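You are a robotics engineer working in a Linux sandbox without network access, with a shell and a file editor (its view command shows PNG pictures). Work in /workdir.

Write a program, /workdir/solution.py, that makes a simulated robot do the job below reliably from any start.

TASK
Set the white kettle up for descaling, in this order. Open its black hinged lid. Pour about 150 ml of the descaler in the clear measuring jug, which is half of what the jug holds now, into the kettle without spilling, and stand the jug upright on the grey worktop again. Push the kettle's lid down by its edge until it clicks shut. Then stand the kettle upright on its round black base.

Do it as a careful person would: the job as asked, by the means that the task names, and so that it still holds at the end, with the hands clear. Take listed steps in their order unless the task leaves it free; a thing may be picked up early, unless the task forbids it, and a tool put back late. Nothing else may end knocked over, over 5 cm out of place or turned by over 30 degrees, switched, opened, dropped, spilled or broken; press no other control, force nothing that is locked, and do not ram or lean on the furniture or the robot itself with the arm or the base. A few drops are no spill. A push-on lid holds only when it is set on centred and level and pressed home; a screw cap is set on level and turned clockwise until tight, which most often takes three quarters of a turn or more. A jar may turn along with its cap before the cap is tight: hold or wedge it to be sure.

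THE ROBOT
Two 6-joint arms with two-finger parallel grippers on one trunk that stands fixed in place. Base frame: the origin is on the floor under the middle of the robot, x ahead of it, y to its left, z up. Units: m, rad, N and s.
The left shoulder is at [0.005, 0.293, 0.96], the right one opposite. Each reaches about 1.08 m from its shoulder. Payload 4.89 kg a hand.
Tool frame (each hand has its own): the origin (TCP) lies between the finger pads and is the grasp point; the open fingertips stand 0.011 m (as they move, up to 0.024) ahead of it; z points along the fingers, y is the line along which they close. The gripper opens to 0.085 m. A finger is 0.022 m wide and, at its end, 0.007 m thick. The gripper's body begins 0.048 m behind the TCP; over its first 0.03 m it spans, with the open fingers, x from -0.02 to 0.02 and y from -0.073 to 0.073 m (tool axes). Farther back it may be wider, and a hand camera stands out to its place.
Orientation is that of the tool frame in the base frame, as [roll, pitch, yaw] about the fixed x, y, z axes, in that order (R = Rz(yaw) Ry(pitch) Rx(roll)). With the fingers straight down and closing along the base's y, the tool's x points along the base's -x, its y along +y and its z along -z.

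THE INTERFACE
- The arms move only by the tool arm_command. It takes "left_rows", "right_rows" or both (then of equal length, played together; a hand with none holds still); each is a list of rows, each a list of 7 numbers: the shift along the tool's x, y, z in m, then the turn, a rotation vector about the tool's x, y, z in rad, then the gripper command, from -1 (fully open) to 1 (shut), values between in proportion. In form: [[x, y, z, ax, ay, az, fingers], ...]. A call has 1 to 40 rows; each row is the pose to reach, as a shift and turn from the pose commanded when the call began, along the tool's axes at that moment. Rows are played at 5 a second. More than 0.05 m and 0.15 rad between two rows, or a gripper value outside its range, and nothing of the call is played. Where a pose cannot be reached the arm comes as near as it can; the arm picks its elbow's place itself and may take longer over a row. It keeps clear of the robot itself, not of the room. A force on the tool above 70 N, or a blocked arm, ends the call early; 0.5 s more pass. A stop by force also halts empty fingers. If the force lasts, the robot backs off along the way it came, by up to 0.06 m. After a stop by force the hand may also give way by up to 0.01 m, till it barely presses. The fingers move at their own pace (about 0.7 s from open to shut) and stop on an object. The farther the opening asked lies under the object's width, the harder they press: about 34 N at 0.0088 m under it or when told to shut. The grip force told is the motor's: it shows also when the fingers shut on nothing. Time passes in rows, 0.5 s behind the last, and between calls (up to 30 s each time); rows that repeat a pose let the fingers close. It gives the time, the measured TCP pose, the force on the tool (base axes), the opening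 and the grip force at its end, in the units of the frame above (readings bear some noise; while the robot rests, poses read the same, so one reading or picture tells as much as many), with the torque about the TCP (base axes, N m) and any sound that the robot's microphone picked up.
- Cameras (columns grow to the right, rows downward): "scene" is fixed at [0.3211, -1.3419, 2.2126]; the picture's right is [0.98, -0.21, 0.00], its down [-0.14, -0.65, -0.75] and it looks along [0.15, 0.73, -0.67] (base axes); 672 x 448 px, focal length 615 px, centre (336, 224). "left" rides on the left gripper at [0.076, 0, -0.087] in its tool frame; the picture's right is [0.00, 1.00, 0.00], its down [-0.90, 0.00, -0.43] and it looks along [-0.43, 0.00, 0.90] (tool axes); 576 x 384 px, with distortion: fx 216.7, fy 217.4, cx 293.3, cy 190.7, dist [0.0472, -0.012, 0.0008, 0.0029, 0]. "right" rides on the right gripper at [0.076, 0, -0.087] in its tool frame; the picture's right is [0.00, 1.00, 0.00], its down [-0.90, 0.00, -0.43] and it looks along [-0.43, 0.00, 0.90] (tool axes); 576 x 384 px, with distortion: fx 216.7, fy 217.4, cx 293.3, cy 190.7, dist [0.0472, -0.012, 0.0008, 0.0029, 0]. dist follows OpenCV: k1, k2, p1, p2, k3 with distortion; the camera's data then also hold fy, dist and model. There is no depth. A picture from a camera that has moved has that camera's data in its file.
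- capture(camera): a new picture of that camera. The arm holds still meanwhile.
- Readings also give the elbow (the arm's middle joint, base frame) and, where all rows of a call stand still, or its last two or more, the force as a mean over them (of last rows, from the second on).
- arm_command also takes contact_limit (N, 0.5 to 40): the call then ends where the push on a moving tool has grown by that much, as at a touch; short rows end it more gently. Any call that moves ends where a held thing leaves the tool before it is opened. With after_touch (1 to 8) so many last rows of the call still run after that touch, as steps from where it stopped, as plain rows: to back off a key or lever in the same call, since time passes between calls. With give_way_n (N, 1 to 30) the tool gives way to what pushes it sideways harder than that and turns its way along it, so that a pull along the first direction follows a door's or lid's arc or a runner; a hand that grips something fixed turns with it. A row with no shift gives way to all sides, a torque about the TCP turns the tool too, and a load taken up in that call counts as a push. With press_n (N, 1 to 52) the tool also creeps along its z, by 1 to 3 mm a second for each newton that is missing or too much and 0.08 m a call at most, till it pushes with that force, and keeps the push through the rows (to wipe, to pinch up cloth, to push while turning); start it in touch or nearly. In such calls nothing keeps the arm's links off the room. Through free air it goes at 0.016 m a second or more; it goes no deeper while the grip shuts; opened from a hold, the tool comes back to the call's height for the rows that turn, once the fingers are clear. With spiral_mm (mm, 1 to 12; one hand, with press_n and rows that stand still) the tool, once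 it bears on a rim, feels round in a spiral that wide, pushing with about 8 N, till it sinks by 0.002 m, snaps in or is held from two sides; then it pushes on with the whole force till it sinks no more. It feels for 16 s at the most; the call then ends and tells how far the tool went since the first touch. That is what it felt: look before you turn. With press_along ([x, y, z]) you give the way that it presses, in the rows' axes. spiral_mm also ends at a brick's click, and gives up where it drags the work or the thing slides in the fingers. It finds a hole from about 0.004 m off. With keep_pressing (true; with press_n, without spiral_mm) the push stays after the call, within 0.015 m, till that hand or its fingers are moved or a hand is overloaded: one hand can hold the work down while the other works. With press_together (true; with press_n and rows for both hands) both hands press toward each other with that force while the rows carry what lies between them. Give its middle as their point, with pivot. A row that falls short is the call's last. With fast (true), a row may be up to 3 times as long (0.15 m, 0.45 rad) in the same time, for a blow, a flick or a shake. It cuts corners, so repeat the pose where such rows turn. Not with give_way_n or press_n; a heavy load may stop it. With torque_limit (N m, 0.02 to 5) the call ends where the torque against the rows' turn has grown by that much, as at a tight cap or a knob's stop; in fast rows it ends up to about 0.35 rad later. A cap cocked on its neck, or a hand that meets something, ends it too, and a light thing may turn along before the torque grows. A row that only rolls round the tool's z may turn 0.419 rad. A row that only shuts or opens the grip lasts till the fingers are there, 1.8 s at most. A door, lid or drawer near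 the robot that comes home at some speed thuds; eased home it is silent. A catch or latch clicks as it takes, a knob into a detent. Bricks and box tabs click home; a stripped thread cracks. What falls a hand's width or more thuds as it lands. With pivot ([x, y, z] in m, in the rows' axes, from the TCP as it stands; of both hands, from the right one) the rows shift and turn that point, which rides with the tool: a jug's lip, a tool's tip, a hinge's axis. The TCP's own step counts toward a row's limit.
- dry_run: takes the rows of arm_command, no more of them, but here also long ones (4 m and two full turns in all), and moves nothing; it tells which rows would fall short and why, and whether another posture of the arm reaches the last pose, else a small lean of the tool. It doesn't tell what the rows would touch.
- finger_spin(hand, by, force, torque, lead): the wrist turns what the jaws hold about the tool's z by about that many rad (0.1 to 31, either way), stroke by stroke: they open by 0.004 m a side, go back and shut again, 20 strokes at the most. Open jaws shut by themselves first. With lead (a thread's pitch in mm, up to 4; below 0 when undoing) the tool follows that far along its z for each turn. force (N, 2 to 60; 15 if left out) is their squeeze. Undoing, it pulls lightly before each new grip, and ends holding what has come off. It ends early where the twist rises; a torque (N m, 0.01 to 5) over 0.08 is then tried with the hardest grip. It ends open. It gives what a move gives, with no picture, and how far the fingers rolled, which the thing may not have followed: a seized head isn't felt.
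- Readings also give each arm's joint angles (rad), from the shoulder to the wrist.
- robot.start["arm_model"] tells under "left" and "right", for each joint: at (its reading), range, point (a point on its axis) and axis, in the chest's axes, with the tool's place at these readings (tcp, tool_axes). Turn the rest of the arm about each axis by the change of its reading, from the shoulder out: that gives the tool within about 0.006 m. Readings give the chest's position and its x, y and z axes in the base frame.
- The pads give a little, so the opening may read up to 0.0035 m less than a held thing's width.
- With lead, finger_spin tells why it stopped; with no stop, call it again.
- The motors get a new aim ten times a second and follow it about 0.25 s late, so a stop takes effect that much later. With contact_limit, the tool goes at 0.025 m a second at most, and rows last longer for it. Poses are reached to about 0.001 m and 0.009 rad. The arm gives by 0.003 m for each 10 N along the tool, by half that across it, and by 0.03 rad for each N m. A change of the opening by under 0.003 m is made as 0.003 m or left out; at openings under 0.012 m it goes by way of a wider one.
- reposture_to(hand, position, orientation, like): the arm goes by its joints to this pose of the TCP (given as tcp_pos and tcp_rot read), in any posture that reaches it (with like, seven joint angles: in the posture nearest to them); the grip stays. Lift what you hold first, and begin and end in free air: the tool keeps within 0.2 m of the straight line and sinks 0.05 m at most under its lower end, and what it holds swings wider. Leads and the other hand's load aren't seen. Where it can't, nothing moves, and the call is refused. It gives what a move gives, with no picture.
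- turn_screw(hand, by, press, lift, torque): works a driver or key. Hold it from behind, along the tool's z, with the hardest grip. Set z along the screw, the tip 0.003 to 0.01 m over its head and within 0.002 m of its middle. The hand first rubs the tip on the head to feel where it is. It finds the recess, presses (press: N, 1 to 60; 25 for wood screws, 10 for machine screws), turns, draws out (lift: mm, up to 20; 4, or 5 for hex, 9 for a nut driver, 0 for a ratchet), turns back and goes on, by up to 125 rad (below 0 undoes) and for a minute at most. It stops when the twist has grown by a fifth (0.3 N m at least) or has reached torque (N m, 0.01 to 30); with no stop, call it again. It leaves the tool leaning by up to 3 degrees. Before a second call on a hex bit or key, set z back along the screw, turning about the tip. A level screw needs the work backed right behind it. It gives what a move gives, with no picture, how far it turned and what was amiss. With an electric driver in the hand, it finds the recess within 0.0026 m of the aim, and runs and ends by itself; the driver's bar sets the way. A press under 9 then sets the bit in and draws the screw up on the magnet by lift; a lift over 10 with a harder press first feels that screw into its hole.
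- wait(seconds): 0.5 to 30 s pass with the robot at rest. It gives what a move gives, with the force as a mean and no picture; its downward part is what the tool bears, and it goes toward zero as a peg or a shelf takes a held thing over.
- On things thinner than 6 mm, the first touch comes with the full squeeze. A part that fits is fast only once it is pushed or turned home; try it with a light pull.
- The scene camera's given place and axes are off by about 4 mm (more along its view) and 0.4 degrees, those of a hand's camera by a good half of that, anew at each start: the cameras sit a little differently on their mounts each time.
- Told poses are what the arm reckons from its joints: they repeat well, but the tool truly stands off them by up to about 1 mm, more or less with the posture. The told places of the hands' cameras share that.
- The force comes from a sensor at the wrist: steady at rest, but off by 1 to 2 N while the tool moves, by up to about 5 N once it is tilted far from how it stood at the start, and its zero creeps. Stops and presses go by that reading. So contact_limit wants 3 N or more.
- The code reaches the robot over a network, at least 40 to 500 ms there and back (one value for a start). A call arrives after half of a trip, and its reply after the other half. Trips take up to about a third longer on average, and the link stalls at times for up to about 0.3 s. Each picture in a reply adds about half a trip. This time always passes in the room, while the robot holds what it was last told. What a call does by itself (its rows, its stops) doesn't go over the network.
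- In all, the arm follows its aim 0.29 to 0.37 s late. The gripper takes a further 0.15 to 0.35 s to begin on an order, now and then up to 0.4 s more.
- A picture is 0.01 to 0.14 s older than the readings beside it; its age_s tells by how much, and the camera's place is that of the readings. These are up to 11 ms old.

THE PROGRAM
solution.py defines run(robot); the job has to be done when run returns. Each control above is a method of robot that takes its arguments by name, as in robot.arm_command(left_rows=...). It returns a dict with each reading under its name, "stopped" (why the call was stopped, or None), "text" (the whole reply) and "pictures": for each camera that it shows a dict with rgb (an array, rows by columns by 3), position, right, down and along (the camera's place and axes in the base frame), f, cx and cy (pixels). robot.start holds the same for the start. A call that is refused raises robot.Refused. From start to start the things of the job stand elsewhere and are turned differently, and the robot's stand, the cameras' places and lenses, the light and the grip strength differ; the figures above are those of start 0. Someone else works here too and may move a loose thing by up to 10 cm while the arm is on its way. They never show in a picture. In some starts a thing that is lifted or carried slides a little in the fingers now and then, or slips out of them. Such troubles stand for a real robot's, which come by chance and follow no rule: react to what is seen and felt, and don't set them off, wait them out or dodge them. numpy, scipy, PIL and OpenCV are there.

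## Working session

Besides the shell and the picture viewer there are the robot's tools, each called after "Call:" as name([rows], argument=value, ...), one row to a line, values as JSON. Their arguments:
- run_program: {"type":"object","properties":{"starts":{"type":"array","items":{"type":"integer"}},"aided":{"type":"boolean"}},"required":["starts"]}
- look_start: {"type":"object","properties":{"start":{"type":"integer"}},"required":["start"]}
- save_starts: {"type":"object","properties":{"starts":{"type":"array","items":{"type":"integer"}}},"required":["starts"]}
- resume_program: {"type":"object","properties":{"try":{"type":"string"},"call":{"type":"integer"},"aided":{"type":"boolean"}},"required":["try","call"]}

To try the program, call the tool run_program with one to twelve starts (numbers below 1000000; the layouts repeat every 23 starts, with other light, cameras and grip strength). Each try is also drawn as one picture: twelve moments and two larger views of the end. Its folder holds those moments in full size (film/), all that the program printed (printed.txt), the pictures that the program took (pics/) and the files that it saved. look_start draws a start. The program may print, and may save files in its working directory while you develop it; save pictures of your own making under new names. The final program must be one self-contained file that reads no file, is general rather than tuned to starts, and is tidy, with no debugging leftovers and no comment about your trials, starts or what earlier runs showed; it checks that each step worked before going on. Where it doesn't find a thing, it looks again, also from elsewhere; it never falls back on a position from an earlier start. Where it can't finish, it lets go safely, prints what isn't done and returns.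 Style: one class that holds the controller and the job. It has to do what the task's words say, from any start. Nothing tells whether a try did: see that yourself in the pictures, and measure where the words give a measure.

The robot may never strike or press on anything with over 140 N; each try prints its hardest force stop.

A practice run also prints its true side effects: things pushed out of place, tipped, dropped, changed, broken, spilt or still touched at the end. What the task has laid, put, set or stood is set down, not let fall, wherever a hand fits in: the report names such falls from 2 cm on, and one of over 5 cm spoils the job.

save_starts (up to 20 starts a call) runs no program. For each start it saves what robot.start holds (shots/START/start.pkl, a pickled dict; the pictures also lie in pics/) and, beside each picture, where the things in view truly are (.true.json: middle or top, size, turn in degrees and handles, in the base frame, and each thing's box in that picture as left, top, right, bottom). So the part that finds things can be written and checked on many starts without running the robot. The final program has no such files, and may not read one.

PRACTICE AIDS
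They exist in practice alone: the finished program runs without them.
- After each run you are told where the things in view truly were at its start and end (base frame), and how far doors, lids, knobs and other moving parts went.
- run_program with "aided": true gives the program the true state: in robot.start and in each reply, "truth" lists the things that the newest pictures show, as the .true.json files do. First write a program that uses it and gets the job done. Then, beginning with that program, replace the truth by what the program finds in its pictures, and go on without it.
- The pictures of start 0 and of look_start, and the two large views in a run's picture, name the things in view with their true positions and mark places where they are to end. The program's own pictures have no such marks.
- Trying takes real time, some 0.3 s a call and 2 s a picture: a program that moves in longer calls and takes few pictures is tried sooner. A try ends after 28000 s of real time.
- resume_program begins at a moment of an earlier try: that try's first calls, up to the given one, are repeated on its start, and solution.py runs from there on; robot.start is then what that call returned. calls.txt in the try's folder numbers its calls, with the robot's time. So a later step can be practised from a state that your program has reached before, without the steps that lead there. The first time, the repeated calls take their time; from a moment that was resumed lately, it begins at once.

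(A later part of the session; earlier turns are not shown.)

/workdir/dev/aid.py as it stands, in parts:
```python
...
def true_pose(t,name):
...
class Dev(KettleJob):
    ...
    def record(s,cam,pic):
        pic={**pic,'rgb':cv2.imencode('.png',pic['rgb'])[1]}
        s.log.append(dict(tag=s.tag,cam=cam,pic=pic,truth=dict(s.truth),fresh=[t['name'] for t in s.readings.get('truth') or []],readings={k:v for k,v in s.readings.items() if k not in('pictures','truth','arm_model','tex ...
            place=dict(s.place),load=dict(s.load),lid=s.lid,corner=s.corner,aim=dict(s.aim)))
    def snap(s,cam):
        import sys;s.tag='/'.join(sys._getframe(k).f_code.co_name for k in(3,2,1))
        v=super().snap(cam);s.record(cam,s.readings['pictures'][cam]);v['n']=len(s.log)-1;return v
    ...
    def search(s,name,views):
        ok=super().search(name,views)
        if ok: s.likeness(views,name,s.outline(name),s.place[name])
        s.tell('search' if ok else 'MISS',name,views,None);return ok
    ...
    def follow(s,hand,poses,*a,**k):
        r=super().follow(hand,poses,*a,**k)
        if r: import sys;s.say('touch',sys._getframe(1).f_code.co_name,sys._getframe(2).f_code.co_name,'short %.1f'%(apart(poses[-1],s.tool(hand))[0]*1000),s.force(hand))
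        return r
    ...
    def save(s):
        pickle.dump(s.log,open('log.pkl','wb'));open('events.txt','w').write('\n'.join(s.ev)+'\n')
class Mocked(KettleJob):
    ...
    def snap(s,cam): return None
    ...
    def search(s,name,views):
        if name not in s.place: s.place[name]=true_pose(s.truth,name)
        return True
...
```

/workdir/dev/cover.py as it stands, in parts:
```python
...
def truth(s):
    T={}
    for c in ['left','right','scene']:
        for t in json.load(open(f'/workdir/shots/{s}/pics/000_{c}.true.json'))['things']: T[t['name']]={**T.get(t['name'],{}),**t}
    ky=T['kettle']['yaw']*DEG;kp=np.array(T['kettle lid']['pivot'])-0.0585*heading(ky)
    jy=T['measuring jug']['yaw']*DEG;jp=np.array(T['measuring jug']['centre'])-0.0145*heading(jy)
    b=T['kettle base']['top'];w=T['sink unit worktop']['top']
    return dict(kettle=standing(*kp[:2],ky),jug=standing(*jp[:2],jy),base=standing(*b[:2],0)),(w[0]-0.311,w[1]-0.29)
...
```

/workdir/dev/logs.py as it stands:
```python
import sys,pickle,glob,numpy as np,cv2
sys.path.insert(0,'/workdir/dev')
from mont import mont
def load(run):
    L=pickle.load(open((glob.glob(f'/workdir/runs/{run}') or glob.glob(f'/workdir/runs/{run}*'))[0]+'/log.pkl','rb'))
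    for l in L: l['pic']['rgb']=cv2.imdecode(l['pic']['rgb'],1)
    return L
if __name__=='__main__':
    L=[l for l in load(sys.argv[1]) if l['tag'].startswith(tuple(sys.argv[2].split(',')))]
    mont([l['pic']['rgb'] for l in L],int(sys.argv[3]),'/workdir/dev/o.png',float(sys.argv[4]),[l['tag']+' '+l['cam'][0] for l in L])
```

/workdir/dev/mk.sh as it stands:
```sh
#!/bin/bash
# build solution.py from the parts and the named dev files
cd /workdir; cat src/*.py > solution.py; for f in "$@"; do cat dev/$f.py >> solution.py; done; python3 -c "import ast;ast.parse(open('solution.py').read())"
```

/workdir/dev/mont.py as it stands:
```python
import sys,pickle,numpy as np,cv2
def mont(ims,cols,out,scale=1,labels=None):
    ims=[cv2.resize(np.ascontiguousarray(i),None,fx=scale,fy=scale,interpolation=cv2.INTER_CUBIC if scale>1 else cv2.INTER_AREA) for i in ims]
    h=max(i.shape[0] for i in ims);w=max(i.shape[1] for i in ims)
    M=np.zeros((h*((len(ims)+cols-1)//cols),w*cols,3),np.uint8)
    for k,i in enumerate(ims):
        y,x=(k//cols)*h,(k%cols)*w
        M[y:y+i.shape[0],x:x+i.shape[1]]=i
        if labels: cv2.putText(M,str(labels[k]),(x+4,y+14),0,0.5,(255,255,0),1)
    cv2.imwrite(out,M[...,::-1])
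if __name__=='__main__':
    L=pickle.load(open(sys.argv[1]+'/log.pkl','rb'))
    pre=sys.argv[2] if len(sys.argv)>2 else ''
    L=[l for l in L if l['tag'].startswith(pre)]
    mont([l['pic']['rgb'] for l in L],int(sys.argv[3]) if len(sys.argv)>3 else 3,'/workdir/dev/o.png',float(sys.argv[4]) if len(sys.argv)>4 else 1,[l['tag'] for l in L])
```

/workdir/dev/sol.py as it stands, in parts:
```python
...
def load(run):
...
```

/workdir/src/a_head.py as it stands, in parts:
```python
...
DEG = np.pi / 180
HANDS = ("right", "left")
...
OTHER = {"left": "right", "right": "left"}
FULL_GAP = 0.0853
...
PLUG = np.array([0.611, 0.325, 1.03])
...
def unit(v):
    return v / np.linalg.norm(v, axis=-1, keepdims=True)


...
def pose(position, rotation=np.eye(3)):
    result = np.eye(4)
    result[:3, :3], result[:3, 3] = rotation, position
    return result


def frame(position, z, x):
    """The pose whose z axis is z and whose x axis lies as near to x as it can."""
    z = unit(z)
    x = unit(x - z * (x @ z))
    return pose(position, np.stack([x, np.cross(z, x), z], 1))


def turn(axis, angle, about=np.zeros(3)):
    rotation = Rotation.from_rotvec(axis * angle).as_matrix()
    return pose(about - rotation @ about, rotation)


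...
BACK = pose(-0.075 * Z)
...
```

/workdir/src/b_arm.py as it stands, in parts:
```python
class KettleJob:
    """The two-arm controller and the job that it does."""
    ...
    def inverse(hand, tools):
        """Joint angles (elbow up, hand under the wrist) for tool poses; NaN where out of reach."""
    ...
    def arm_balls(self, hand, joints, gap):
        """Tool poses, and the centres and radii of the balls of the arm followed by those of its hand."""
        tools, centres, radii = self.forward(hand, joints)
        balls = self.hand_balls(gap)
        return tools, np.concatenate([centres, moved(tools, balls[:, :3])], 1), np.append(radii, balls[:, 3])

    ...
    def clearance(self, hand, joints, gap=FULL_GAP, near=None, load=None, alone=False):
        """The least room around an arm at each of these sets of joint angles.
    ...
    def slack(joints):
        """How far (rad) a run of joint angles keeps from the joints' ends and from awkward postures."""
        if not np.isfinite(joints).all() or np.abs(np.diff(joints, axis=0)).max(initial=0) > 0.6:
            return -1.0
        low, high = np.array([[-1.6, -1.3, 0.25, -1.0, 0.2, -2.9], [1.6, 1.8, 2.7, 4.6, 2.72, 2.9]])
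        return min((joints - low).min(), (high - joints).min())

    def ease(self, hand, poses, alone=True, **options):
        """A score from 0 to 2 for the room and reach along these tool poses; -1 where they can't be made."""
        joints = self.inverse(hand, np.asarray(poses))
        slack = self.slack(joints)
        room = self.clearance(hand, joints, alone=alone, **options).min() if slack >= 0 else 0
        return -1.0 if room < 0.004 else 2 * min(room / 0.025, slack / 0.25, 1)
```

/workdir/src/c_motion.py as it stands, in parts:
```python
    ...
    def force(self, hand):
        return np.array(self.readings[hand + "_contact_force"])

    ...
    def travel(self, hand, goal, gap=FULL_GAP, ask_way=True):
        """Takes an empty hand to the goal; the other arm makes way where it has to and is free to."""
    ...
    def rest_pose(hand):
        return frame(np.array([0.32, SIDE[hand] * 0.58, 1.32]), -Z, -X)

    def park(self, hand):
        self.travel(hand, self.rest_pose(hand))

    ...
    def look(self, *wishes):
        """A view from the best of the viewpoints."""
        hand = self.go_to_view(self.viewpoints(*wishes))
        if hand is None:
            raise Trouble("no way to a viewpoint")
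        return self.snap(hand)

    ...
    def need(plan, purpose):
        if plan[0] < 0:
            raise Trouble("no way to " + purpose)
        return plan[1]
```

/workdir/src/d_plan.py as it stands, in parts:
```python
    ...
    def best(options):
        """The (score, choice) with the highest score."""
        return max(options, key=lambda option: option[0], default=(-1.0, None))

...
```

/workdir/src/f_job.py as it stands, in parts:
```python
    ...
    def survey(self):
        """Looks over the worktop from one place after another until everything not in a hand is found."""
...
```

View /workdir/runs/028_start1000/film.png

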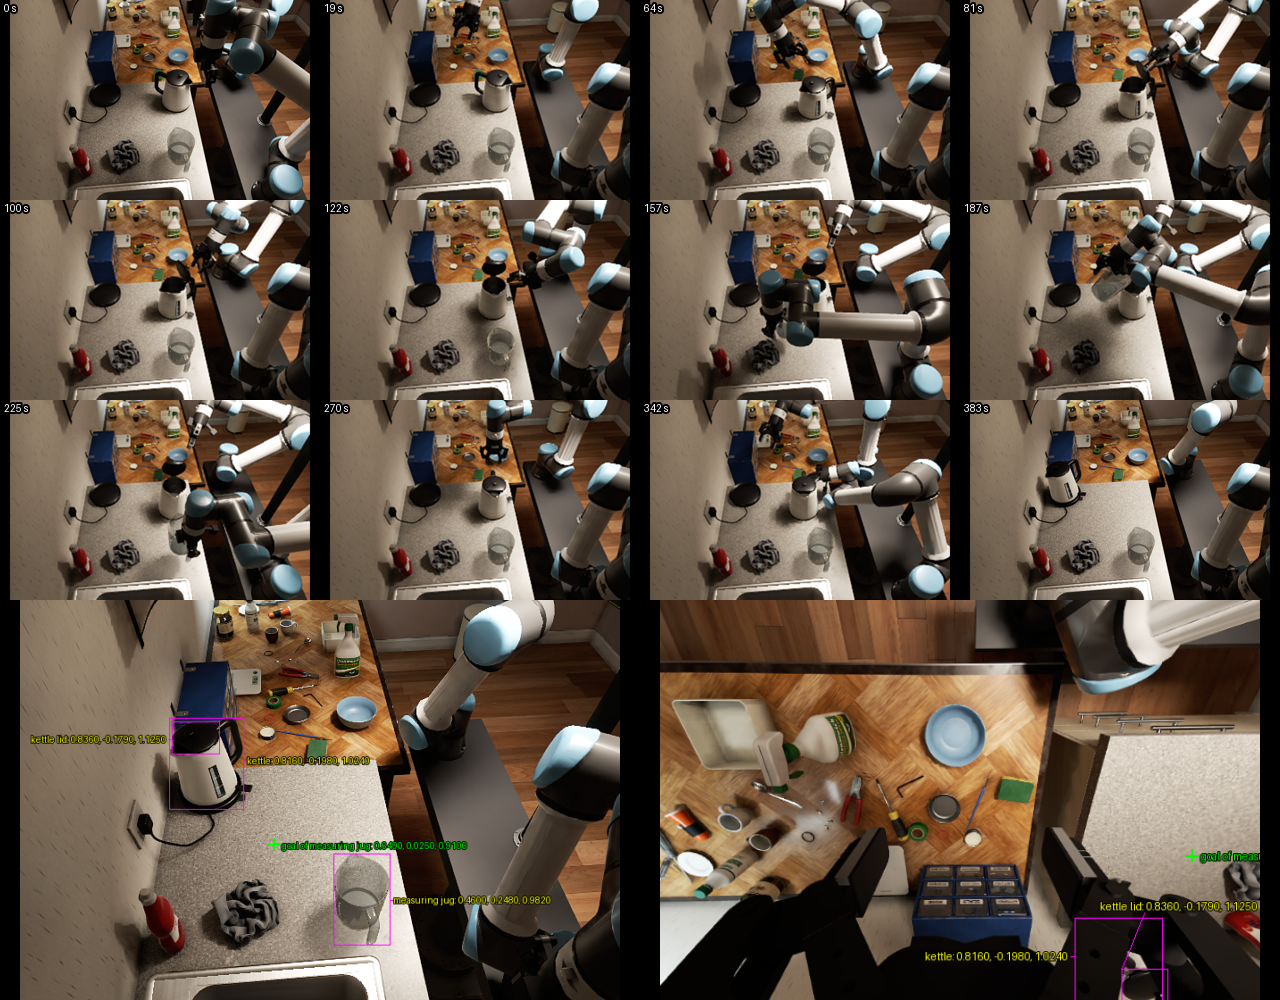

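```bash
cd /workdir; ls runs/028_start1000 runs/028_start1000/pics | head -30; sed -n 105,135p runs/028_start1000/calls.txt; cat dev/sol.py; cat dev/show.py
```

```text
runs/028_start1000:
calls.txt
film
film.png
pics
printed.txt
solution.py

runs/028_start1000/pics:
000_left.json
000_left.png
000_right.json
000_right.png
000_scene.json
000_scene.png
004_right.json
004_right.png
008_left.json
008_left.png
012_right.json
012_right.png
015_right.json
015_right.png
026_right.json
026_right.png
028_right.json
028_right.png
041_right.json
041_right.png
044_right.json
105 248.2 s capture
106 250.0 s arm_command
107 252.9 s arm_command
108 257.6 s arm_command
109 259.5 s arm_command
110 260.8 s arm_command
111 262.7 s arm_command
112 262.8 s capture
113 270.3 s arm_command
114 270.4 s capture
115 272.0 s arm_command
116 275.9 s arm_command
117 277.8 s arm_command
118 281.1 s arm_command
119 282.6 s arm_command
120 286.3 s arm_command
121 288.5 s arm_command
122 288.6 s capture
123 294.8 s arm_command
124 298.0 s arm_command
125 298.1 s capture
126 301.5 s arm_command
127 304.5 s arm_command
128 304.6 s capture
129 307.9 s arm_command
130 311.5 s arm_command
131 311.6 s capture
132 322.4 s arm_command
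133 329.9 s arm_command
134 330.0 s capture
135 331.6 s arm_command
import sys,numpy as np
sys.path.insert(0,'/workdir/dev')
from logs import load
from mont import mont
import glob
_src=''.join(open(f).read() for f in sorted(glob.glob('/workdir/src/*.py')))+open('/workdir/dev/aid.py').read()
exec(compile(_src,'sol','exec'),globals())
np.set_printoptions(precision=4,suppress=True,linewidth=170)
def toolof(l,h): return pose(l['readings'][h+'_tcp_pos'],Rotation.from_euler('xyz',l['readings'][h+'_tcp_rot']).as_matrix())
def vec(D): return np.r_[D[:3,3]*1000,Rotation.from_matrix(D[:3,:3]).as_rotvec()/DEG]
import model
J=KettleJob.__new__(KettleJob);J.place={};J.load={};J.lid=0.
import os
_load=load
def load(run):
    L=_load(run);f='/tmp/mount_%s.pkl'%run.split('start')[-1]
    if not os.path.exists(f):
        K=KettleJob.__new__(KettleJob);K.place={};K.load={};K.lid=0.;M={}
        for l in L[:3]:
            if l['cam'] in HANDS: K.readings=l['readings'];M[l['cam']]=K.find_mount(l['cam'],l['pic'])
        pickle.dump(M,open(f,'wb'))
    M=pickle.load(open(f,'rb'))
    for l in L: l['mount']=M.get(l['cam']);l['run']=run
    return L
def view_of(l):
    v=J.prepare(l['pic'],l['readings'][l['cam']+'_finger_gap']);J.readings=l['readings'];return J.screen({**v,'camera':v['camera']@l['mount']},OTHER[l['cam']])
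def runs(pat): return [r.split('/')[-2] for r in sorted(glob.glob('/workdir/runs/'+pat+'/log.pkl'))]
TN={'kettle':'kettle','jug':'measuring jug','base':'kettle base'}
def overlay(v,items,scale=2,crop=None):
    im=cv2.resize(v['rgb'],None,fx=scale,fy=scale,interpolation=cv2.INTER_CUBIC);pts=[]
    for n,ol,T in items:
        u,w,d,wt=J.trace(v,n,ol,T[None])
        for x,y,a,k in zip(u[0],w[0],d[0],wt[0]):
            if k>0.1:
                c=np.array([x+.5,y+.5])*scale-.5;n=np.array([np.cos(a*15*DEG),np.sin(a*15*DEG)]);pts.append(c)
                cv2.line(im,tuple((c*16).astype(int)),tuple(((c+4*n)*16).astype(int)),(255,0,255),1,cv2.LINE_AA,4);cv2.circle(im,tuple((c*16).astype(int)),20,(0,255,0),-1,cv2.LINE_AA,4)
    if crop and pts:
        c=(np.min(pts,0)+np.max(pts,0))/2;x=int(np.clip(c[0]-crop[0]/2,0,im.shape[1]-crop[0]));y=int(np.clip(c[1]-crop[1]/2,0,im.shape[0]-crop[1]));im=im[y:y+crop[1],x:x+crop[0]]
    return im
import sys;sys.path.insert(0,'/workdir/dev')
from sol import *
L=load(sys.argv[1]);ims=[]
idx=[int(i) for i in sys.argv[2].split(',')];names=sys.argv[3].split(',') if len(sys.argv)>3 and sys.argv[3] else []
for i in idx:
    l=L[i];v=view_of(l);J.place={};J.load={};items=[]
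    for n in names:
        with contextlib.suppress(KeyError): items.append((n,J.outline(n,LID_OPEN*(l['truth']['kettle lid']['now']>40)),true_pose(l['truth'],n)))
    ims.append(overlay(v,items,2) if names else v['rgb'])
mont(ims,int(sys.argv[4]) if len(sys.argv)>4 else 3,'/workdir/dev/o.png',float(sys.argv[5]) if len(sys.argv)>5 else (0.55 if names else 1.1),['%d %s'%(i,L[i]['tag']) for i in idx])
```

```bash
cd /workdir; python3 - <<'E'
import sys;sys.path.insert(0,'dev')
from sol import *
for run in ['027_start13','026_start7','026_start13','026_start16','025_start13','025_start16']:
    L=load(run);print(run,len(L));last=None
    for i,l in enumerate(L):
        t=l['truth'].get('kettle base')
        if t and 'kettle base' in l['fresh']:
            c=(tuple(t.get('top') or t['centre']),t['yaw'])
            if c!=last: print('  ',i,l['tag'],c)
            last=c
    print(sorted(L[-1]['truth']))
E
python3 dev/show.py 027_start13 17,19,42,44,46,32 "" 3 0.8
```

```text
027_start13 47
   0 start ((0.85, -0.078, 0.927), 11.0)
   6 take/reach_for/snap ((0.85, -0.078, 0.921), 101.0)
   7 inspect/look/snap ((0.85, -0.078, 0.927), 11.0)
   9 seat_kettle/follow_kettle/snap ((0.85, -0.078, 0.921), 101.0)
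   17 seat_kettle/follow_kettle/snap ((0.854, -0.077, 0.921), 103.0)
   19 seat_kettle/follow_kettle/snap ((0.872, -0.082, 0.921), 114.0)
   21 survey/look/snap ((0.872, -0.082, 0.927), 24.0)
   26 survey/look/snap ((0.872, -0.082, 0.921), 114.0)
   27 survey/look/snap ((0.872, -0.082, 0.927), 24.0)
   29 survey/look/snap ((0.872, -0.082, 0.921), 114.0)
   30 survey/look/snap ((0.872, -0.082, 0.927), 24.0)
   32 survey/look/snap ((0.872, -0.082, 0.921), 114.0)
   33 take/reach_for/snap ((0.872, -0.082, 0.927), 24.0)
   34 seat_kettle/follow_kettle/snap ((0.872, -0.082, 0.921), 114.0)
   44 seat_kettle/follow_kettle/snap ((0.872, -0.08, 0.921), 132.0)
   46 run/look/snap ((0.872, -0.132, 0.921), -168.0)
['aa battery', 'crumpled cloth', 'kettle', 'kettle base', 'kettle base cord', 'kettle lid', 'kettle plug', 'kettle switch', 'measuring jug', 'sink unit worktop', 'tap lever', 'tap spout', 'top left spares cabinet drawer', 'washing-up liquid']
026_start7 12
   0 start ((0.856, -0.039, 0.927), 90.0)
   6 views/look/snap ((0.856, -0.039, 0.921), -180.0)
   10 <module>/run/snap ((0.854, -0.038, 0.921), -180.0)
   11 <module>/run/snap ((0.865, -0.056, 0.921), -162.0)
['bottom left spares cabinet drawer', 'box of wood screws', 'crumpled cloth', 'funnel', 'kettle', 'kettle base', 'kettle base cord', 'kettle lid', 'kettle plug', 'kettle switch', 'measuring jug', 'micro switch', 'middle left spares cabinet drawer', 'sink unit worktop', 'top left spares cabinet drawer', 'top middle spares cabinet drawer', 'washing-up liquid']
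026_start13 12
   0 start ((0.85, -0.078, 0.927), 11.0)
   6 views/look/snap ((0.85, -0.078, 0.921), 101.0)
   10 <module>/run/snap ((0.858, -0.081, 0.921), 96.0)
   11 <module>/run/snap ((0.857, -0.086, 0.921), 64.0)
['bottom left spares cabinet drawer', 'crumpled cloth', 'kettle', 'kettle base', 'kettle base cord', 'kettle lid', 'kettle plug', 'kettle switch', 'measuring jug', 'micro switch', 'middle left spares cabinet drawer', 'sink unit worktop', 'top left spares cabinet drawer', 'top middle spares cabinet drawer', 'washing-up liquid']
026_start16 16
   0 start ((0.876, -0.101, 0.927), -2.0)
   6 views/look/snap ((0.876, -0.101, 0.921), 88.0)
   10 <module>/run/snap ((0.883, -0.103, 0.921), 84.0)
   11 <module>/run/snap ((0.88, -0.107, 0.921), 49.0)
   12 <module>/run/snap ((0.874, -0.109, 0.921), 6.0)
['bottom left spares cabinet drawer', 'box of wood screws', 'crumpled cloth', 'kettle', 'kettle base', 'kettle base cord', 'kettle lid', 'kettle plug', 'kettle switch', 'measuring jug', 'middle left spares cabinet drawer', 'second sink unit drawer', 'sink unit worktop', 'top left spares cabinet drawer', 'top sink unit drawer', 'washing-up liquid']
025_start13 91
   0 start ((0.85, -0.078, 0.927), 11.0)
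   6 take/reach_for/snap ((0.85, -0.078, 0.921), 101.0)
   7 inspect/look/snap ((0.85, -0.078, 0.927), 11.0)
   10 take/reach_for/snap ((0.85, -0.078, 0.921), 101.0)
   11 inspect/look/snap ((0.85, -0.078, 0.927), 11.0)
   14 pour/check_hold/snap ((0.85, -0.078, 0.921), 101.0)
   16 recover/put_jug_back/snap ((0.85, -0.078, 0.927), 11.0)
   20 survey/look/snap ((0.85, -0.078, 0.921), 101.0)
   21 survey/look/snap ((0.85, -0.078, 0.927), 11.0)
   24 pour/check_hold/snap ((0.85, -0.078, 0.921), 101.0)
   26 pour/check_hold/snap ((0.85, -0.078, 0.927), 11.0)
   35 survey/look/snap ((0.85, -0.078, 0.921), 101.0)
   36 inspect/look/snap ((0.85, -0.078, 0.927), 11.0)
   38 pour/check_hold/snap ((0.85, -0.078, 0.921), 101.0)
   40 pour/check_hold/snap ((0.85, -0.078, 0.927), 11.0)
   62 take/reach_for/snap ((0.85, -0.078, 0.921), 101.0)
   63 inspect/look/snap ((0.85, -0.078, 0.927), 11.0)
   64 take/reach_for/snap ((0.85, -0.078, 0.921), 101.0)
   69 seat_kettle/follow_kettle/snap ((0.869, -0.071, 0.921), 108.0)
   71 seat_kettle/follow_kettle/snap ((0.872, -0.058, 0.921), 112.0)
   73 seat_kettle/follow_kettle/snap ((0.872, -0.045, 0.921), 136.0)
   75 survey/look/snap ((0.87, -0.039, 0.927), 57.0)
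   78 take/reach_for/snap ((0.87, -0.039, 0.921), 147.0)
   79 seat_kettle/follow_kettle/snap ((0.87, -0.04, 0.921), 148.0)
   89 seat_kettle/follow_kettle/snap ((0.869, -0.042, 0.921), 149.0)
['aa battery', 'bottom left spares cabinet drawer', 'crumpled cloth', 'kettle', 'kettle base', 'kettle base cord', 'kettle lid', 'kettle plug', 'kettle switch', 'measuring jug', 'micro switch', 'middle left spares cabinet drawer', 'second sink unit drawer', 'sink unit worktop', 'sponge', 'tap lever', 'tap spout', 'top left spares cabinet drawer', 'top middle spares cabinet drawer', 'top sink unit drawer', 'washing-up liquid']
025_start16 68
   0 start ((0.876, -0.101, 0.927), -2.0)
   6 take/reach_for/snap ((0.876, -0.101, 0.921), 88.0)
   7 inspect/look/snap ((0.876, -0.101, 0.927), -2.0)
   11 take/reach_for/snap ((0.876, -0.101, 0.921), 88.0)
   33 inspect/look/snap ((0.876, -0.101, 0.927), -2.0)
   36 take/reach_for/snap ((0.876, -0.101, 0.921), 88.0)
   41 seat_kettle/follow_kettle/snap ((0.892, -0.093, 0.921), 90.0)
   43 seat_kettle/follow_kettle/snap ((0.905, -0.086, 0.921), 93.0)
   45 seat_kettle/follow_kettle/snap ((0.913, -0.083, 0.921), 94.0)
   47 seat_kettle/follow_kettle/snap ((0.922, -0.057, 0.921), 88.0)
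   49 survey/look/snap ((0.922, -0.057, 0.927), -2.0)
   52 take/reach_for/snap ((0.922, -0.057, 0.921), 88.0)
   63 seat_kettle/follow_kettle/snap ((0.922, -0.045, 0.922), 91.0)
   65 survey/look/snap ((0.922, -0.045, 0.927), 1.0)
['bottom left spares cabinet drawer', 'box of wood screws', 'crumpled cloth', 'funnel', 'grease brush', 'grease tin', 'kettle', 'kettle base', 'kettle base cord', 'kettle lid', 'kettle plug', 'kettle switch', 'measuring jug', 'micro switch', 'middle left spares cabinet drawer', 'second sink unit drawer', 'sink unit worktop', 'sponge', 'tap spout', 'top left spares cabinet drawer', 'top sink unit drawer', 'washing-up liquid']
```

View /workdir/runs/027_start13/film.png

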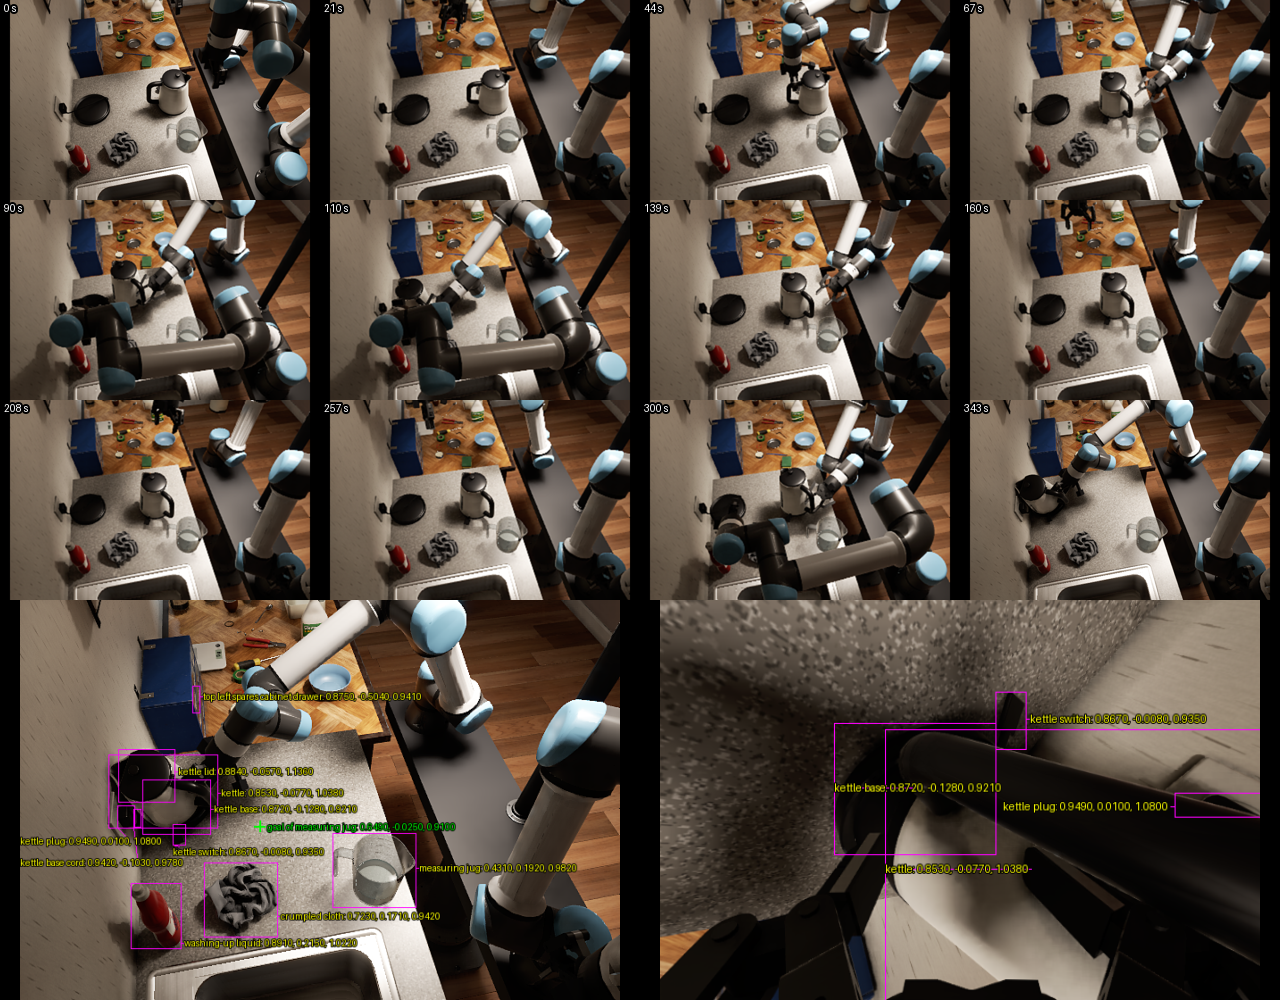

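```bash
cd /workdir; python3 - <<'E'
import sys;sys.path.insert(0,'dev')
from sol import *
for run in ['027_start13','026_start7','026_start13','026_start16','025_start13','025_start16','025_start7','025_start17']:
    L=load(run);print(run,len(L));last=None;first=None
    for i,l in enumerate(L):
        t=l['truth'].get('kettle base cord')
        if t and 'kettle base cord' in l['fresh']:
            c=tuple(t.get('top') or t['centre'])
            if first is None: first=c;print({k:v for k,v in t.items() if k!='box'})
            if last is None or np.linalg.norm(np.array(c)-last)>0.004: print('  ',i,c,t.get('yaw'),'d=%.0f'%(1000*np.linalg.norm(np.array(c)-first)));last=c
E
```

```text
027_start13 47
{'name': 'kettle base cord', 'centre': [0.854, -0.068, 0.975], 'corners': [[0.774, -0.139, 0.92], [0.938, 0.01, 1.05], [0.938, 0.01, 1.05], [0.768, -0.128, 0.916]], 'top_z': 1.05}
   5 (0.854, -0.068, 0.975) None d=0
   17 (0.861, -0.074, 0.974) None d=9
   19 (0.881, -0.086, 0.975) None d=32
   23 (0.874, -0.074, 0.967) None d=22
   42 (0.879, -0.079, 0.969) None d=28
   44 (0.899, -0.092, 0.973) None d=51
   46 (0.938, -0.104, 0.978) None d=91
026_start7 12
{'name': 'kettle base cord', 'centre': [0.929, -0.043, 0.966], 'corners': [[0.915, -0.136, 0.919], [0.938, 0.06, 1.05], [0.938, 0.06, 1.05], [0.886, -0.124, 0.918]], 'top_z': 1.05}
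   6 (0.929, -0.043, 0.966) None d=0
   11 (0.947, -0.038, 0.964) None d=19
026_start13 12
{'name': 'kettle base cord', 'centre': [0.854, -0.068, 0.975], 'corners': [[0.774, -0.139, 0.92], [0.938, 0.01, 1.05], [0.938, 0.01, 1.05], [0.768, -0.128, 0.916]], 'top_z': 1.05}
   5 (0.854, -0.068, 0.975) None d=0
   10 (0.859, -0.067, 0.972) None d=6
   11 (0.855, -0.055, 0.971) None d=14
026_start16 16
{'name': 'kettle base cord', 'centre': [0.885, -0.094, 0.975], 'corners': [[0.789, -0.142, 0.921], [0.988, -0.04, 1.05], [0.988, -0.04, 1.05], [0.784, -0.131, 0.916]], 'top_z': 1.05}
   5 (0.885, -0.094, 0.975) None d=0
   10 (0.891, -0.094, 0.972) None d=7
   11 (0.888, -0.08, 0.972) None d=15
   12 (0.898, -0.067, 0.972) None d=30
025_start13 91
{'name': 'kettle base cord', 'centre': [0.854, -0.068, 0.975], 'corners': [[0.774, -0.139, 0.92], [0.938, 0.01, 1.05], [0.938, 0.01, 1.05], [0.768, -0.128, 0.916]], 'top_z': 1.05}
   5 (0.854, -0.068, 0.975) None d=0
   69 (0.879, -0.071, 0.965) None d=27
   71 (0.888, -0.066, 0.962) None d=36
   73 (0.912, -0.07, 0.964) None d=59
   77 (0.917, -0.06, 0.957) None d=66
025_start16 68
{'name': 'kettle base cord', 'centre': [0.885, -0.094, 0.975], 'corners': [[0.789, -0.142, 0.921], [0.988, -0.04, 1.05], [0.988, -0.04, 1.05], [0.784, -0.131, 0.916]], 'top_z': 1.05}
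   5 (0.885, -0.094, 0.975) None d=0
   41 (0.904, -0.09, 0.962) None d=23
   43 (0.915, -0.085, 0.959) None d=35
   45 (0.922, -0.083, 0.957) None d=43
   47 (0.929, -0.064, 0.955) None d=57
   63 (0.934, -0.061, 0.956) None d=62
025_start7 56
{'name': 'kettle base cord', 'centre': [0.929, -0.043, 0.966], 'corners': [[0.915, -0.136, 0.919], [0.938, 0.06, 1.05], [0.938, 0.06, 1.05], [0.886, -0.124, 0.918]], 'top_z': 1.05}
   23 (0.929, -0.043, 0.966) None d=0
025_start17 40
{'name': 'kettle base cord', 'centre': [0.871, 0.007, 0.976], 'corners': [[0.747, 0.006, 0.918], [0.987, 0.008, 1.043], [0.988, 0.01, 1.05], [0.751, 0.012, 0.918]], 'top_z': 1.05}
   10 (0.871, 0.007, 0.976) None d=0
```

View /workdir/dev/o.png

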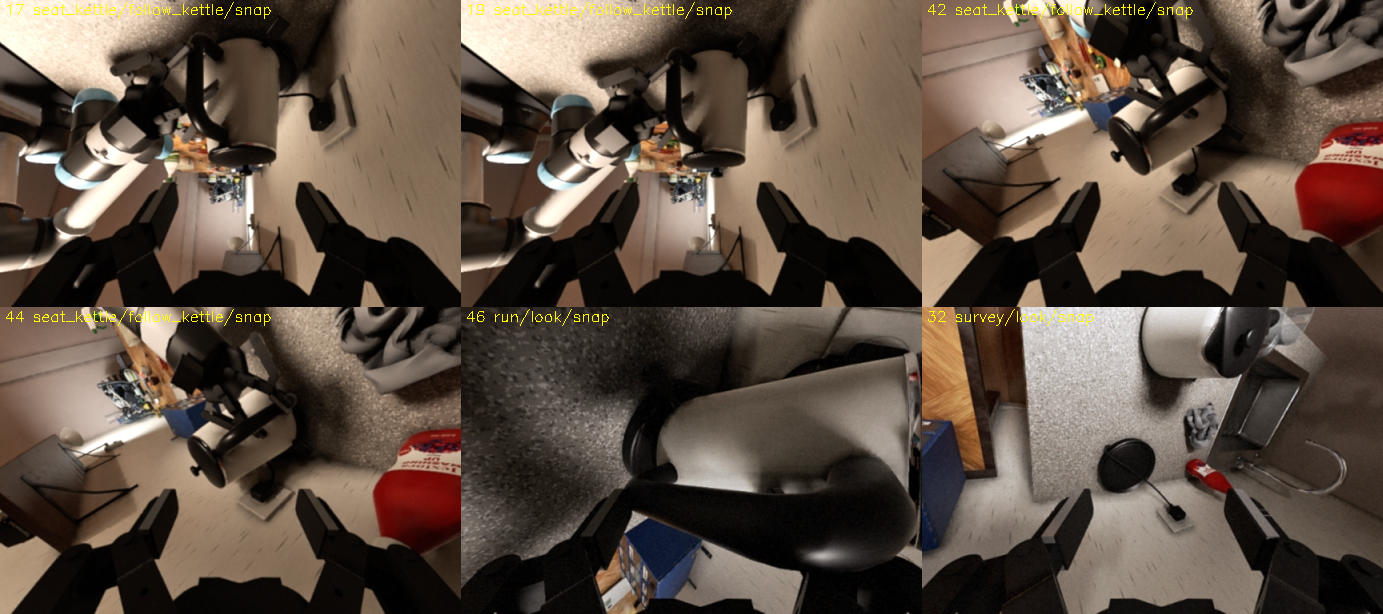

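```bash
cd /workdir; cat > dev/x5.py <<'E'
def run(robot):
    s=Dev(robot)
    for c,p in robot.start['pictures'].items(): s.tag='start';s.record(c,p)
    def tell():
        t=s.truth['kettle base'];print('base',t.get('top') or t['centre'],t['yaw']+90*('top' in t),'cord',s.truth.get('kettle base cord',{}).get('centre'))
    def views():
        b=s.place['base'][:3,3]
        V=[s.look(list(HANDS),b+0.02*Z,np.array(bs)*DEG,el,(0.25,0.3)) for bs,el in[((180,150,210),(86,78)),((110,130),(45,55)),((-110,-130),(45,55))]]
        s.search('base',V);tell()
    try:
        s.survey();tell()
        along,passing=s.cord;B=s.place['base'][:3,3];aside=np.cross(Z,along);aside*=-np.sign(aside[0]);O=[]
        pts=[B+passing+a*along+b*aside+0.052*Z for a,b in[(-0.03,-0.03),(-0.03,0.04),(-0.02,0.09),(0.0,0.13),(0.03,0.15)]]
        for hand,yaw in itertools.product(HANDS,np.arange(4)*90*DEG):
            P=np.array([frame(p,-Z,turn(Z,yaw)[:3,:3]@aside) for p in pts])
            O.append((s.ease(hand,[P[0]@BACK,*P,P[-1]@BACK],gap=0.0,near='base'),(hand,P)))
        print([round(o[0],1) for o in O])
        hand,P=s.need(s.best(O),'sweep')
        s.park(OTHER[hand]);s.travel(hand,P[0]@BACK,0.0);s.snap(hand)
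        for p in P:
            r=s.follow(hand,[p],0.01,touch=12);s.snap(hand);print(r,s.force(hand),end=' ');tell()
        s.follow(hand,[P[-1]@BACK],0.01);views()
    finally: s.save()
E
dev/mk.sh aid x5
```

```text
(no output)
```

Call:
run_program(starts=[13,16], aided=true)

```text
start 13: the program crashed; ended at 22 s after 9 calls; force stops 0; side effects: none; picture: runs/029_start13/film.png
truly, at the start (base frame, m): kettle lid middle [0.436, -0.038, 1.109], turned to -0.0 degrees (shut 0.0, open 82.0); measuring jug middle [0.431, 0.192, 0.982], turned -23.0 degrees; kettle middle [0.464, -0.039, 1.008], turned -1.0 degrees; sink unit worktop top [0.649, -0.025, 0.91], turned -90.0 degrees; kettle base top [0.85, -0.078, 0.927], turned 11.0 degrees; kettle switch middle [0.487, -0.136, 0.932], turned to -0.0 degrees (shut 0.0, open 14.0)
truly, at the end (base frame, m): kettle lid middle [0.436, -0.038, 1.109], turned to -0.0 degrees (shut 0.0, open 82.0); measuring jug middle [0.431, 0.192, 0.982], turned -23.0 degrees; kettle middle [0.464, -0.039, 1.008], turned -1.0 degrees; sink unit worktop top [0.649, -0.025, 0.91], turned -90.0 degrees; kettle base top [0.85, -0.078, 0.927], turned 11.0 degrees; kettle switch middle [0.487, -0.136, 0.932], turned to -0.0 degrees (shut 0.0, open 14.0); kettle base cord middle [0.854, -0.068, 0.975]
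truly, parts that move: kettle lid turns from 0 (shut) to 82 (open) degrees: -0 at the start, -0 to -0 on the way, -0 at the end; kettle switch turns from 0 (shut) to 14 (open) degrees: -0 at the start, -0 to -0 on the way, -0 at the end
base [0.85, -0.078, 0.927] 101.0 cord [0.854, -0.068, 0.975]
[-1.0, -1.0, -1.0, -1.0, -1.0, -1.0, -1.0, -1.0]
Traceback (most recent call last):
  File "solution.py", line 1481, in run
    hand,P=s.need(s.best(O),'sweep')
           ~~~~~~^^^^^^^^^^^^^^^^^^^
  File "solution.py", line 572, in need
    raise Trouble("no way to " + purpose)
RuntimeError: no way to sweep

start 16: the program crashed; ended at 21 s after 9 calls; force stops 0; side effects: none; picture: runs/029_start16/film.png
truly, at the start (base frame, m): kettle lid middle [0.535, -0.199, 1.109], turned to -0.0 degrees (shut 0.0, open 82.0); measuring jug middle [0.525, 0.055, 0.982], turned -86.0 degrees; kettle middle [0.532, -0.171, 1.008], turned 97.0 degrees; sink unit worktop top [0.699, -0.075, 0.91], turned -90.0 degrees; kettle base top [0.876, -0.101, 0.927], turned -2.0 degrees
truly, at the end (base frame, m): kettle lid middle [0.535, -0.199, 1.109], turned to -0.0 degrees (shut 0.0, open 82.0); measuring jug middle [0.525, 0.055, 0.982], turned -86.0 degrees; kettle middle [0.532, -0.171, 1.008], turned 97.0 degrees; sink unit worktop top [0.699, -0.075, 0.91], turned -90.0 degrees; kettle base top [0.876, -0.101, 0.927], turned -2.0 degrees; kettle switch middle [0.624, -0.135, 0.932], turned to -0.0 degrees (shut 0.0, open 14.0); kettle base cord middle [0.885, -0.094, 0.975]; box of wood screws middle [0.911, -0.42, 1.506], turned -90.0 degrees
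truly, parts that move: kettle lid turns from 0 (shut) to 82 (open) degrees: -0 at the start, -0 to -0 on the way, -0 at the end; kettle switch turns from 0 (shut) to 14 (open) degrees: -0 at the start, -0 to -0 on the way, -0 at the end
base [0.876, -0.101, 0.927] 88.0 cord [0.885, -0.094, 0.975]
[-1.0, -1.0, -1.0, -1.0, -1.0, -1.0, -1.0, -1.0]
Traceback (most recent call last):
  File "solution.py", line 1481, in run
    hand,P=s.need(s.best(O),'sweep')
           ~~~~~~^^^^^^^^^^^^^^^^^^^
  File "solution.py", line 572, in need
    raise Trouble("no way to " + purpose)
RuntimeError: no way to sweep
```

```bash
cd /workdir; cat > /tmp/t.py <<'E'
import sys;sys.path.insert(0,'/workdir/dev')
from sol import *
for run in ['029_start13','029_start16']:
    L=load(run);l=L[-1];s=KettleJob.__new__(KettleJob);s.readings=l['readings'];s.load={};s.lid=0;s.reserved={};s.parked={}
    for hand in HANDS:
        _, c, r = s.arm_balls(hand, s.inverse(hand, s.rest_pose(hand)[None]), FULL_GAP);s.parked[hand]=c[0],r
    s.place={n:true_pose(l['truth'],n) for n in('base','kettle','jug')};w=l['truth']['sink unit worktop']['top'];s.corner=(w[0]-0.311,w[1]-0.29)
    B=s.place['base'][:3,3];along=unit((np.append(s.corner,0)+PLUG-B)*[1,1,0]);aside=np.cross(Z,along);aside*=-np.sign(aside[0])
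    pts=[B+a*along+b*aside+0.03*Z for a,b in[(-0.03,-0.03),(-0.03,0.04),(-0.02,0.09),(0.0,0.13),(0.03,0.15)]]
    for lean in 0,20,35:
      for hand in HANDS:
        out=[]
        for yaw in np.arange(4)*90*DEG:
            P=np.array([frame(p,-Z+np.tan(lean*DEG)*along,turn(Z,yaw)[:3,:3]@aside)@pose(-0.024*Z) for p in pts]);P=np.array([P[0]@BACK,*P,P[-1]@BACK])
            j=s.inverse(hand,P);out.append('%.2f %s'%(s.slack(j),np.round(s.clearance(hand,j,gap=0,near='base',alone=True)*1000).astype(int) if s.slack(j)>0 else ''))
        print(run,lean,hand,out)
E
python3 /tmp/t.py
```

```text
029_start13 0 right ['-0.02 ', '-0.02 ', '-0.02 ', '-0.02 ']
029_start13 0 left ['-1.00 ', '-1.00 ', '-1.00 ', '-1.00 ']
029_start13 20 right ['0.89 [95 32 32 32 11  7 63]', '0.89 [97 34 34 34 11  7 55]', '0.76 [68 32 32 32 11  7 63]', '0.07 [66 34 34 34 11  7 61]']
029_start13 20 left ['-1.00 ', '-1.00 ', '-1.00 ', '-1.00 ']
029_start13 35 right ['1.01 [ 90  29  29  29   7 -24  12]', '1.01 [ 93  32  32  32   7 -24  12]', '0.75 [ 86  29  29  29   7 -24  12]', '0.06 [ 93  32  32  32   7 -24  12]']
029_start13 35 left ['-1.00 ', '-1.00 ', '-1.00 ', '-1.00 ']
029_start16 0 right ['-1.00 ', '-1.00 ', '-1.00 ', '-1.00 ']
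029_start16 0 left ['-1.00 ', '-1.00 ', '-1.00 ', '-1.00 ']
029_start16 20 right ['0.65 [60 22  8 19 14 -1 35]', '0.65 [60 22  8 19  7 -6 36]', '0.65 [60 22  8 19 14 -1 35]', '-0.17 ']
029_start16 20 left ['-1.00 ', '-1.00 ', '-1.00 ', '-1.00 ']
029_start16 35 right ['0.95 [-17 -25 -48 -30 -41 -26   1]', '0.95 [-17 -25 -48 -30 -41 -26   1]', '0.95 [-17 -25 -48 -30 -41 -26   1]', '-0.17 ']
029_start16 35 left ['-1.00 ', '-1.00 ', '-1.00 ', '-1.00 ']
```

```bash
cd /workdir; python3 - <<'E'
s=open('dev/x5.py').read()
s=s.replace("+0.052*Z for a,b in[(-0.03,-0.03),(-0.03,0.04),(-0.02,0.09),(0.0,0.13),(0.03,0.15)]]","+0.03*Z for a,b in[(-0.03,-0.03),(-0.03,0.04),(-0.02,0.09),(-0.01,0.12),(0.0,0.15)]]")
s=s.replace("for hand,yaw in itertools.product(HANDS,np.arange(4)*90*DEG):","for hand,yaw,lean in itertools.product(HANDS,np.arange(4)*90*DEG,(X*0.25,X*0.4,along*0.25,along*0.4)):")
s=s.replace("frame(p,-Z,turn(Z,yaw)[:3,:3]@aside)","frame(p,lean-Z,turn(Z,yaw)[:3,:3]@aside)@pose(-0.024*Z)")
open('dev/x5.py','w').write(s)
E
dev/mk.sh aid x5
```

```text
(no output)
```

Call:
run_program(starts=[13,16], aided=true)

```text
start 13: the program ran to its end; ended at 67 s after 28 calls; force stops 0; side effects: kettle base cord was pushed out of place; picture: runs/030_start13/film.png
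truly, at the start (base frame, m): kettle lid middle [0.436, -0.038, 1.109], turned to -0.0 degrees (shut 0.0, open 82.0); measuring jug middle [0.431, 0.192, 0.982], turned -23.0 degrees; kettle middle [0.464, -0.039, 1.008], turned -1.0 degrees; sink unit worktop top [0.649, -0.025, 0.91], turned -90.0 degrees; kettle base top [0.85, -0.078, 0.927], turned 11.0 degrees; kettle switch middle [0.487, -0.136, 0.932], turned to -0.0 degrees (shut 0.0, open 14.0)
truly, at the end (base frame, m): kettle lid middle [0.436, -0.038, 1.109], turned to -0.0 degrees (shut 0.0, open 82.0); measuring jug middle [0.431, 0.192, 0.982], turned -23.0 degrees; kettle middle [0.464, -0.039, 1.008], turned -1.0 degrees; sink unit worktop top [0.649, -0.025, 0.91], turned -90.0 degrees; kettle base top [0.82, 0.003, 0.927], turned -47.0 degrees; kettle plug middle [0.949, 0.01, 1.08], turned -90.0 degrees; kettle base cord middle [0.831, 0.011, 0.972]; kettle base middle [0.82, 0.003, 0.921], turned 43.0 degrees; top left spares cabinet drawer middle [0.875, -0.504, 0.941], slid to 0.0 (shut 0.0, open 0.117); middle left spares cabinet drawer middle [0.875, -0.504, 0.873], slid to 0.0 (shut 0.0, open 0.117); crumpled cloth middle [0.723, 0.171, 0.942], turned -150.0 degrees; washing-up liquid middle [0.891, 0.215, 1.022], turned -80.0 degrees; kettle switch middle [0.487, -0.136, 0.932], turned to -0.0 degrees (shut 0.0, open 14.0); bottom left spares cabinet drawer middle [0.875, -0.504, 0.806], slid to 0.0 (shut 0.0, open 0.117); top middle spares cabinet drawer middle [0.875, -0.61, 0.941], slid to 0.0 (shut 0.0, open 0.117)
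truly, parts that move: kettle lid turns from 0 (shut) to 82 (open) degrees: -0 at the start, -0 to -0 on the way, -0 at the end; kettle switch turns from 0 (shut) to 14 (open) degrees: -0 at the start, -0 to -0 on the way, -0 at the end; top left spares cabinet drawer slides from 0 (shut) to 117 (open) mm: 0 at the start, 0 to 0 on the way, 0 at the end; middle left spares cabinet drawer slides from 0 (shut) to 117 (open) mm: 0 at the start, 0 to 0 on the way, 0 at the end; bottom left spares cabinet drawer slides from 0 (shut) to 117 (open) mm: 0 at the start, 0 to 0 on the way, 0 at the end; top middle spares cabinet drawer slides from 0 (shut) to 117 (open) mm: 0 at the start, 0 to 0 on the way, 0 at the end
base [0.85, -0.078, 0.927] 101.0 cord [0.854, -0.068, 0.975]
[np.float64(1.8), -1.0, np.float64(1.7), -1.0, np.float64(1.3), -1.0, np.float64(1.7), -1.0, np.float64(1.8), -1.0, np.float64(1.7), -1.0, -1.0, -1.0, np.float64(0.1), -1.0, -1.0, np.float64(0.6), -1.0, -1.0, -1.0, np.float64(0.6), -1.0, -1.0, -1.0, np.float64(0.6), -1.0, -1.0, -1.0, np.float64(0.6), -1.0, -1.0]
False [-0.1 -0.7 -0.5] base [0.85, -0.078, 0.921] 101.0 cord [0.854, -0.068, 0.975]
False [ 1.6 -0.7 -0.1] base [0.829, -0.045, 0.921] 75.0 cord [0.832, -0.031, 0.976]
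False [ 1.6 -1.4  0. ] base [0.819, -0.013, 0.921] 54.0 cord [0.828, 0.0, 0.974]
False [ 0.  -0.7 -0.4] base [0.82, 0.003, 0.921] 43.0 cord [0.831, 0.011, 0.972]
False [ 0.4 -0.8 -0.3] base [0.82, 0.003, 0.921] 43.0 cord [0.831, 0.011, 0.972]
base [0.82, 0.003, 0.921] 43.0 cord [0.831, 0.011, 0.972]

start 16: the program crashed; ended at 21 s after 9 calls; force stops 0; side effects: none; picture: runs/030_start16/film.png
truly, at the start (base frame, m): kettle lid middle [0.535, -0.199, 1.109], turned to -0.0 degrees (shut 0.0, open 82.0); measuring jug middle [0.525, 0.055, 0.982], turned -86.0 degrees; kettle middle [0.532, -0.171, 1.008], turned 97.0 degrees; sink unit worktop top [0.699, -0.075, 0.91], turned -90.0 degrees; kettle base top [0.876, -0.101, 0.927], turned -2.0 degrees
truly, at the end (base frame, m): kettle lid middle [0.535, -0.199, 1.109], turned to -0.0 degrees (shut 0.0, open 82.0); measuring jug middle [0.525, 0.055, 0.982], turned -86.0 degrees; kettle middle [0.532, -0.171, 1.008], turned 97.0 degrees; sink unit worktop top [0.699, -0.075, 0.91], turned -90.0 degrees; kettle base top [0.876, -0.101, 0.927], turned -2.0 degrees; kettle switch middle [0.624, -0.135, 0.932], turned to -0.0 degrees (shut 0.0, open 14.0); kettle base cord middle [0.885, -0.094, 0.975]; box of wood screws middle [0.911, -0.42, 1.506], turned -90.0 degrees
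truly, parts that move: kettle lid turns from 0 (shut) to 82 (open) degrees: -0 at the start, -0 to -0 on the way, -0 at the end; kettle switch turns from 0 (shut) to 14 (open) degrees: -0 at the start, -0 to -0 on the way, -0 at the end
base [0.876, -0.101, 0.927] 88.0 cord [0.885, -0.094, 0.975]
[-1.0, -1.0, -1.0, -1.0, -1.0, -1.0, -1.0, -1.0, -1.0, -1.0, -1.0, -1.0, -1.0, -1.0, -1.0, -1.0, -1.0, -1.0, -1.0, -1.0, -1.0, -1.0, -1.0, -1.0, -1.0, -1.0, -1.0, -1.0, -1.0, -1.0, -1.0, -1.0]
Traceback (most recent call last):
  File "solution.py", line 1481, in run
    hand,P=s.need(s.best(O),'sweep')
           ~~~~~~^^^^^^^^^^^^^^^^^^^
  File "solution.py", line 572, in need
    raise Trouble("no way to " + purpose)
RuntimeError: no way to sweep
```

```bash
cd /workdir; python3 dev/show.py 030_start13 8,10,11,12,13,14 "" 3 0.8
```

```text
(no output)
```

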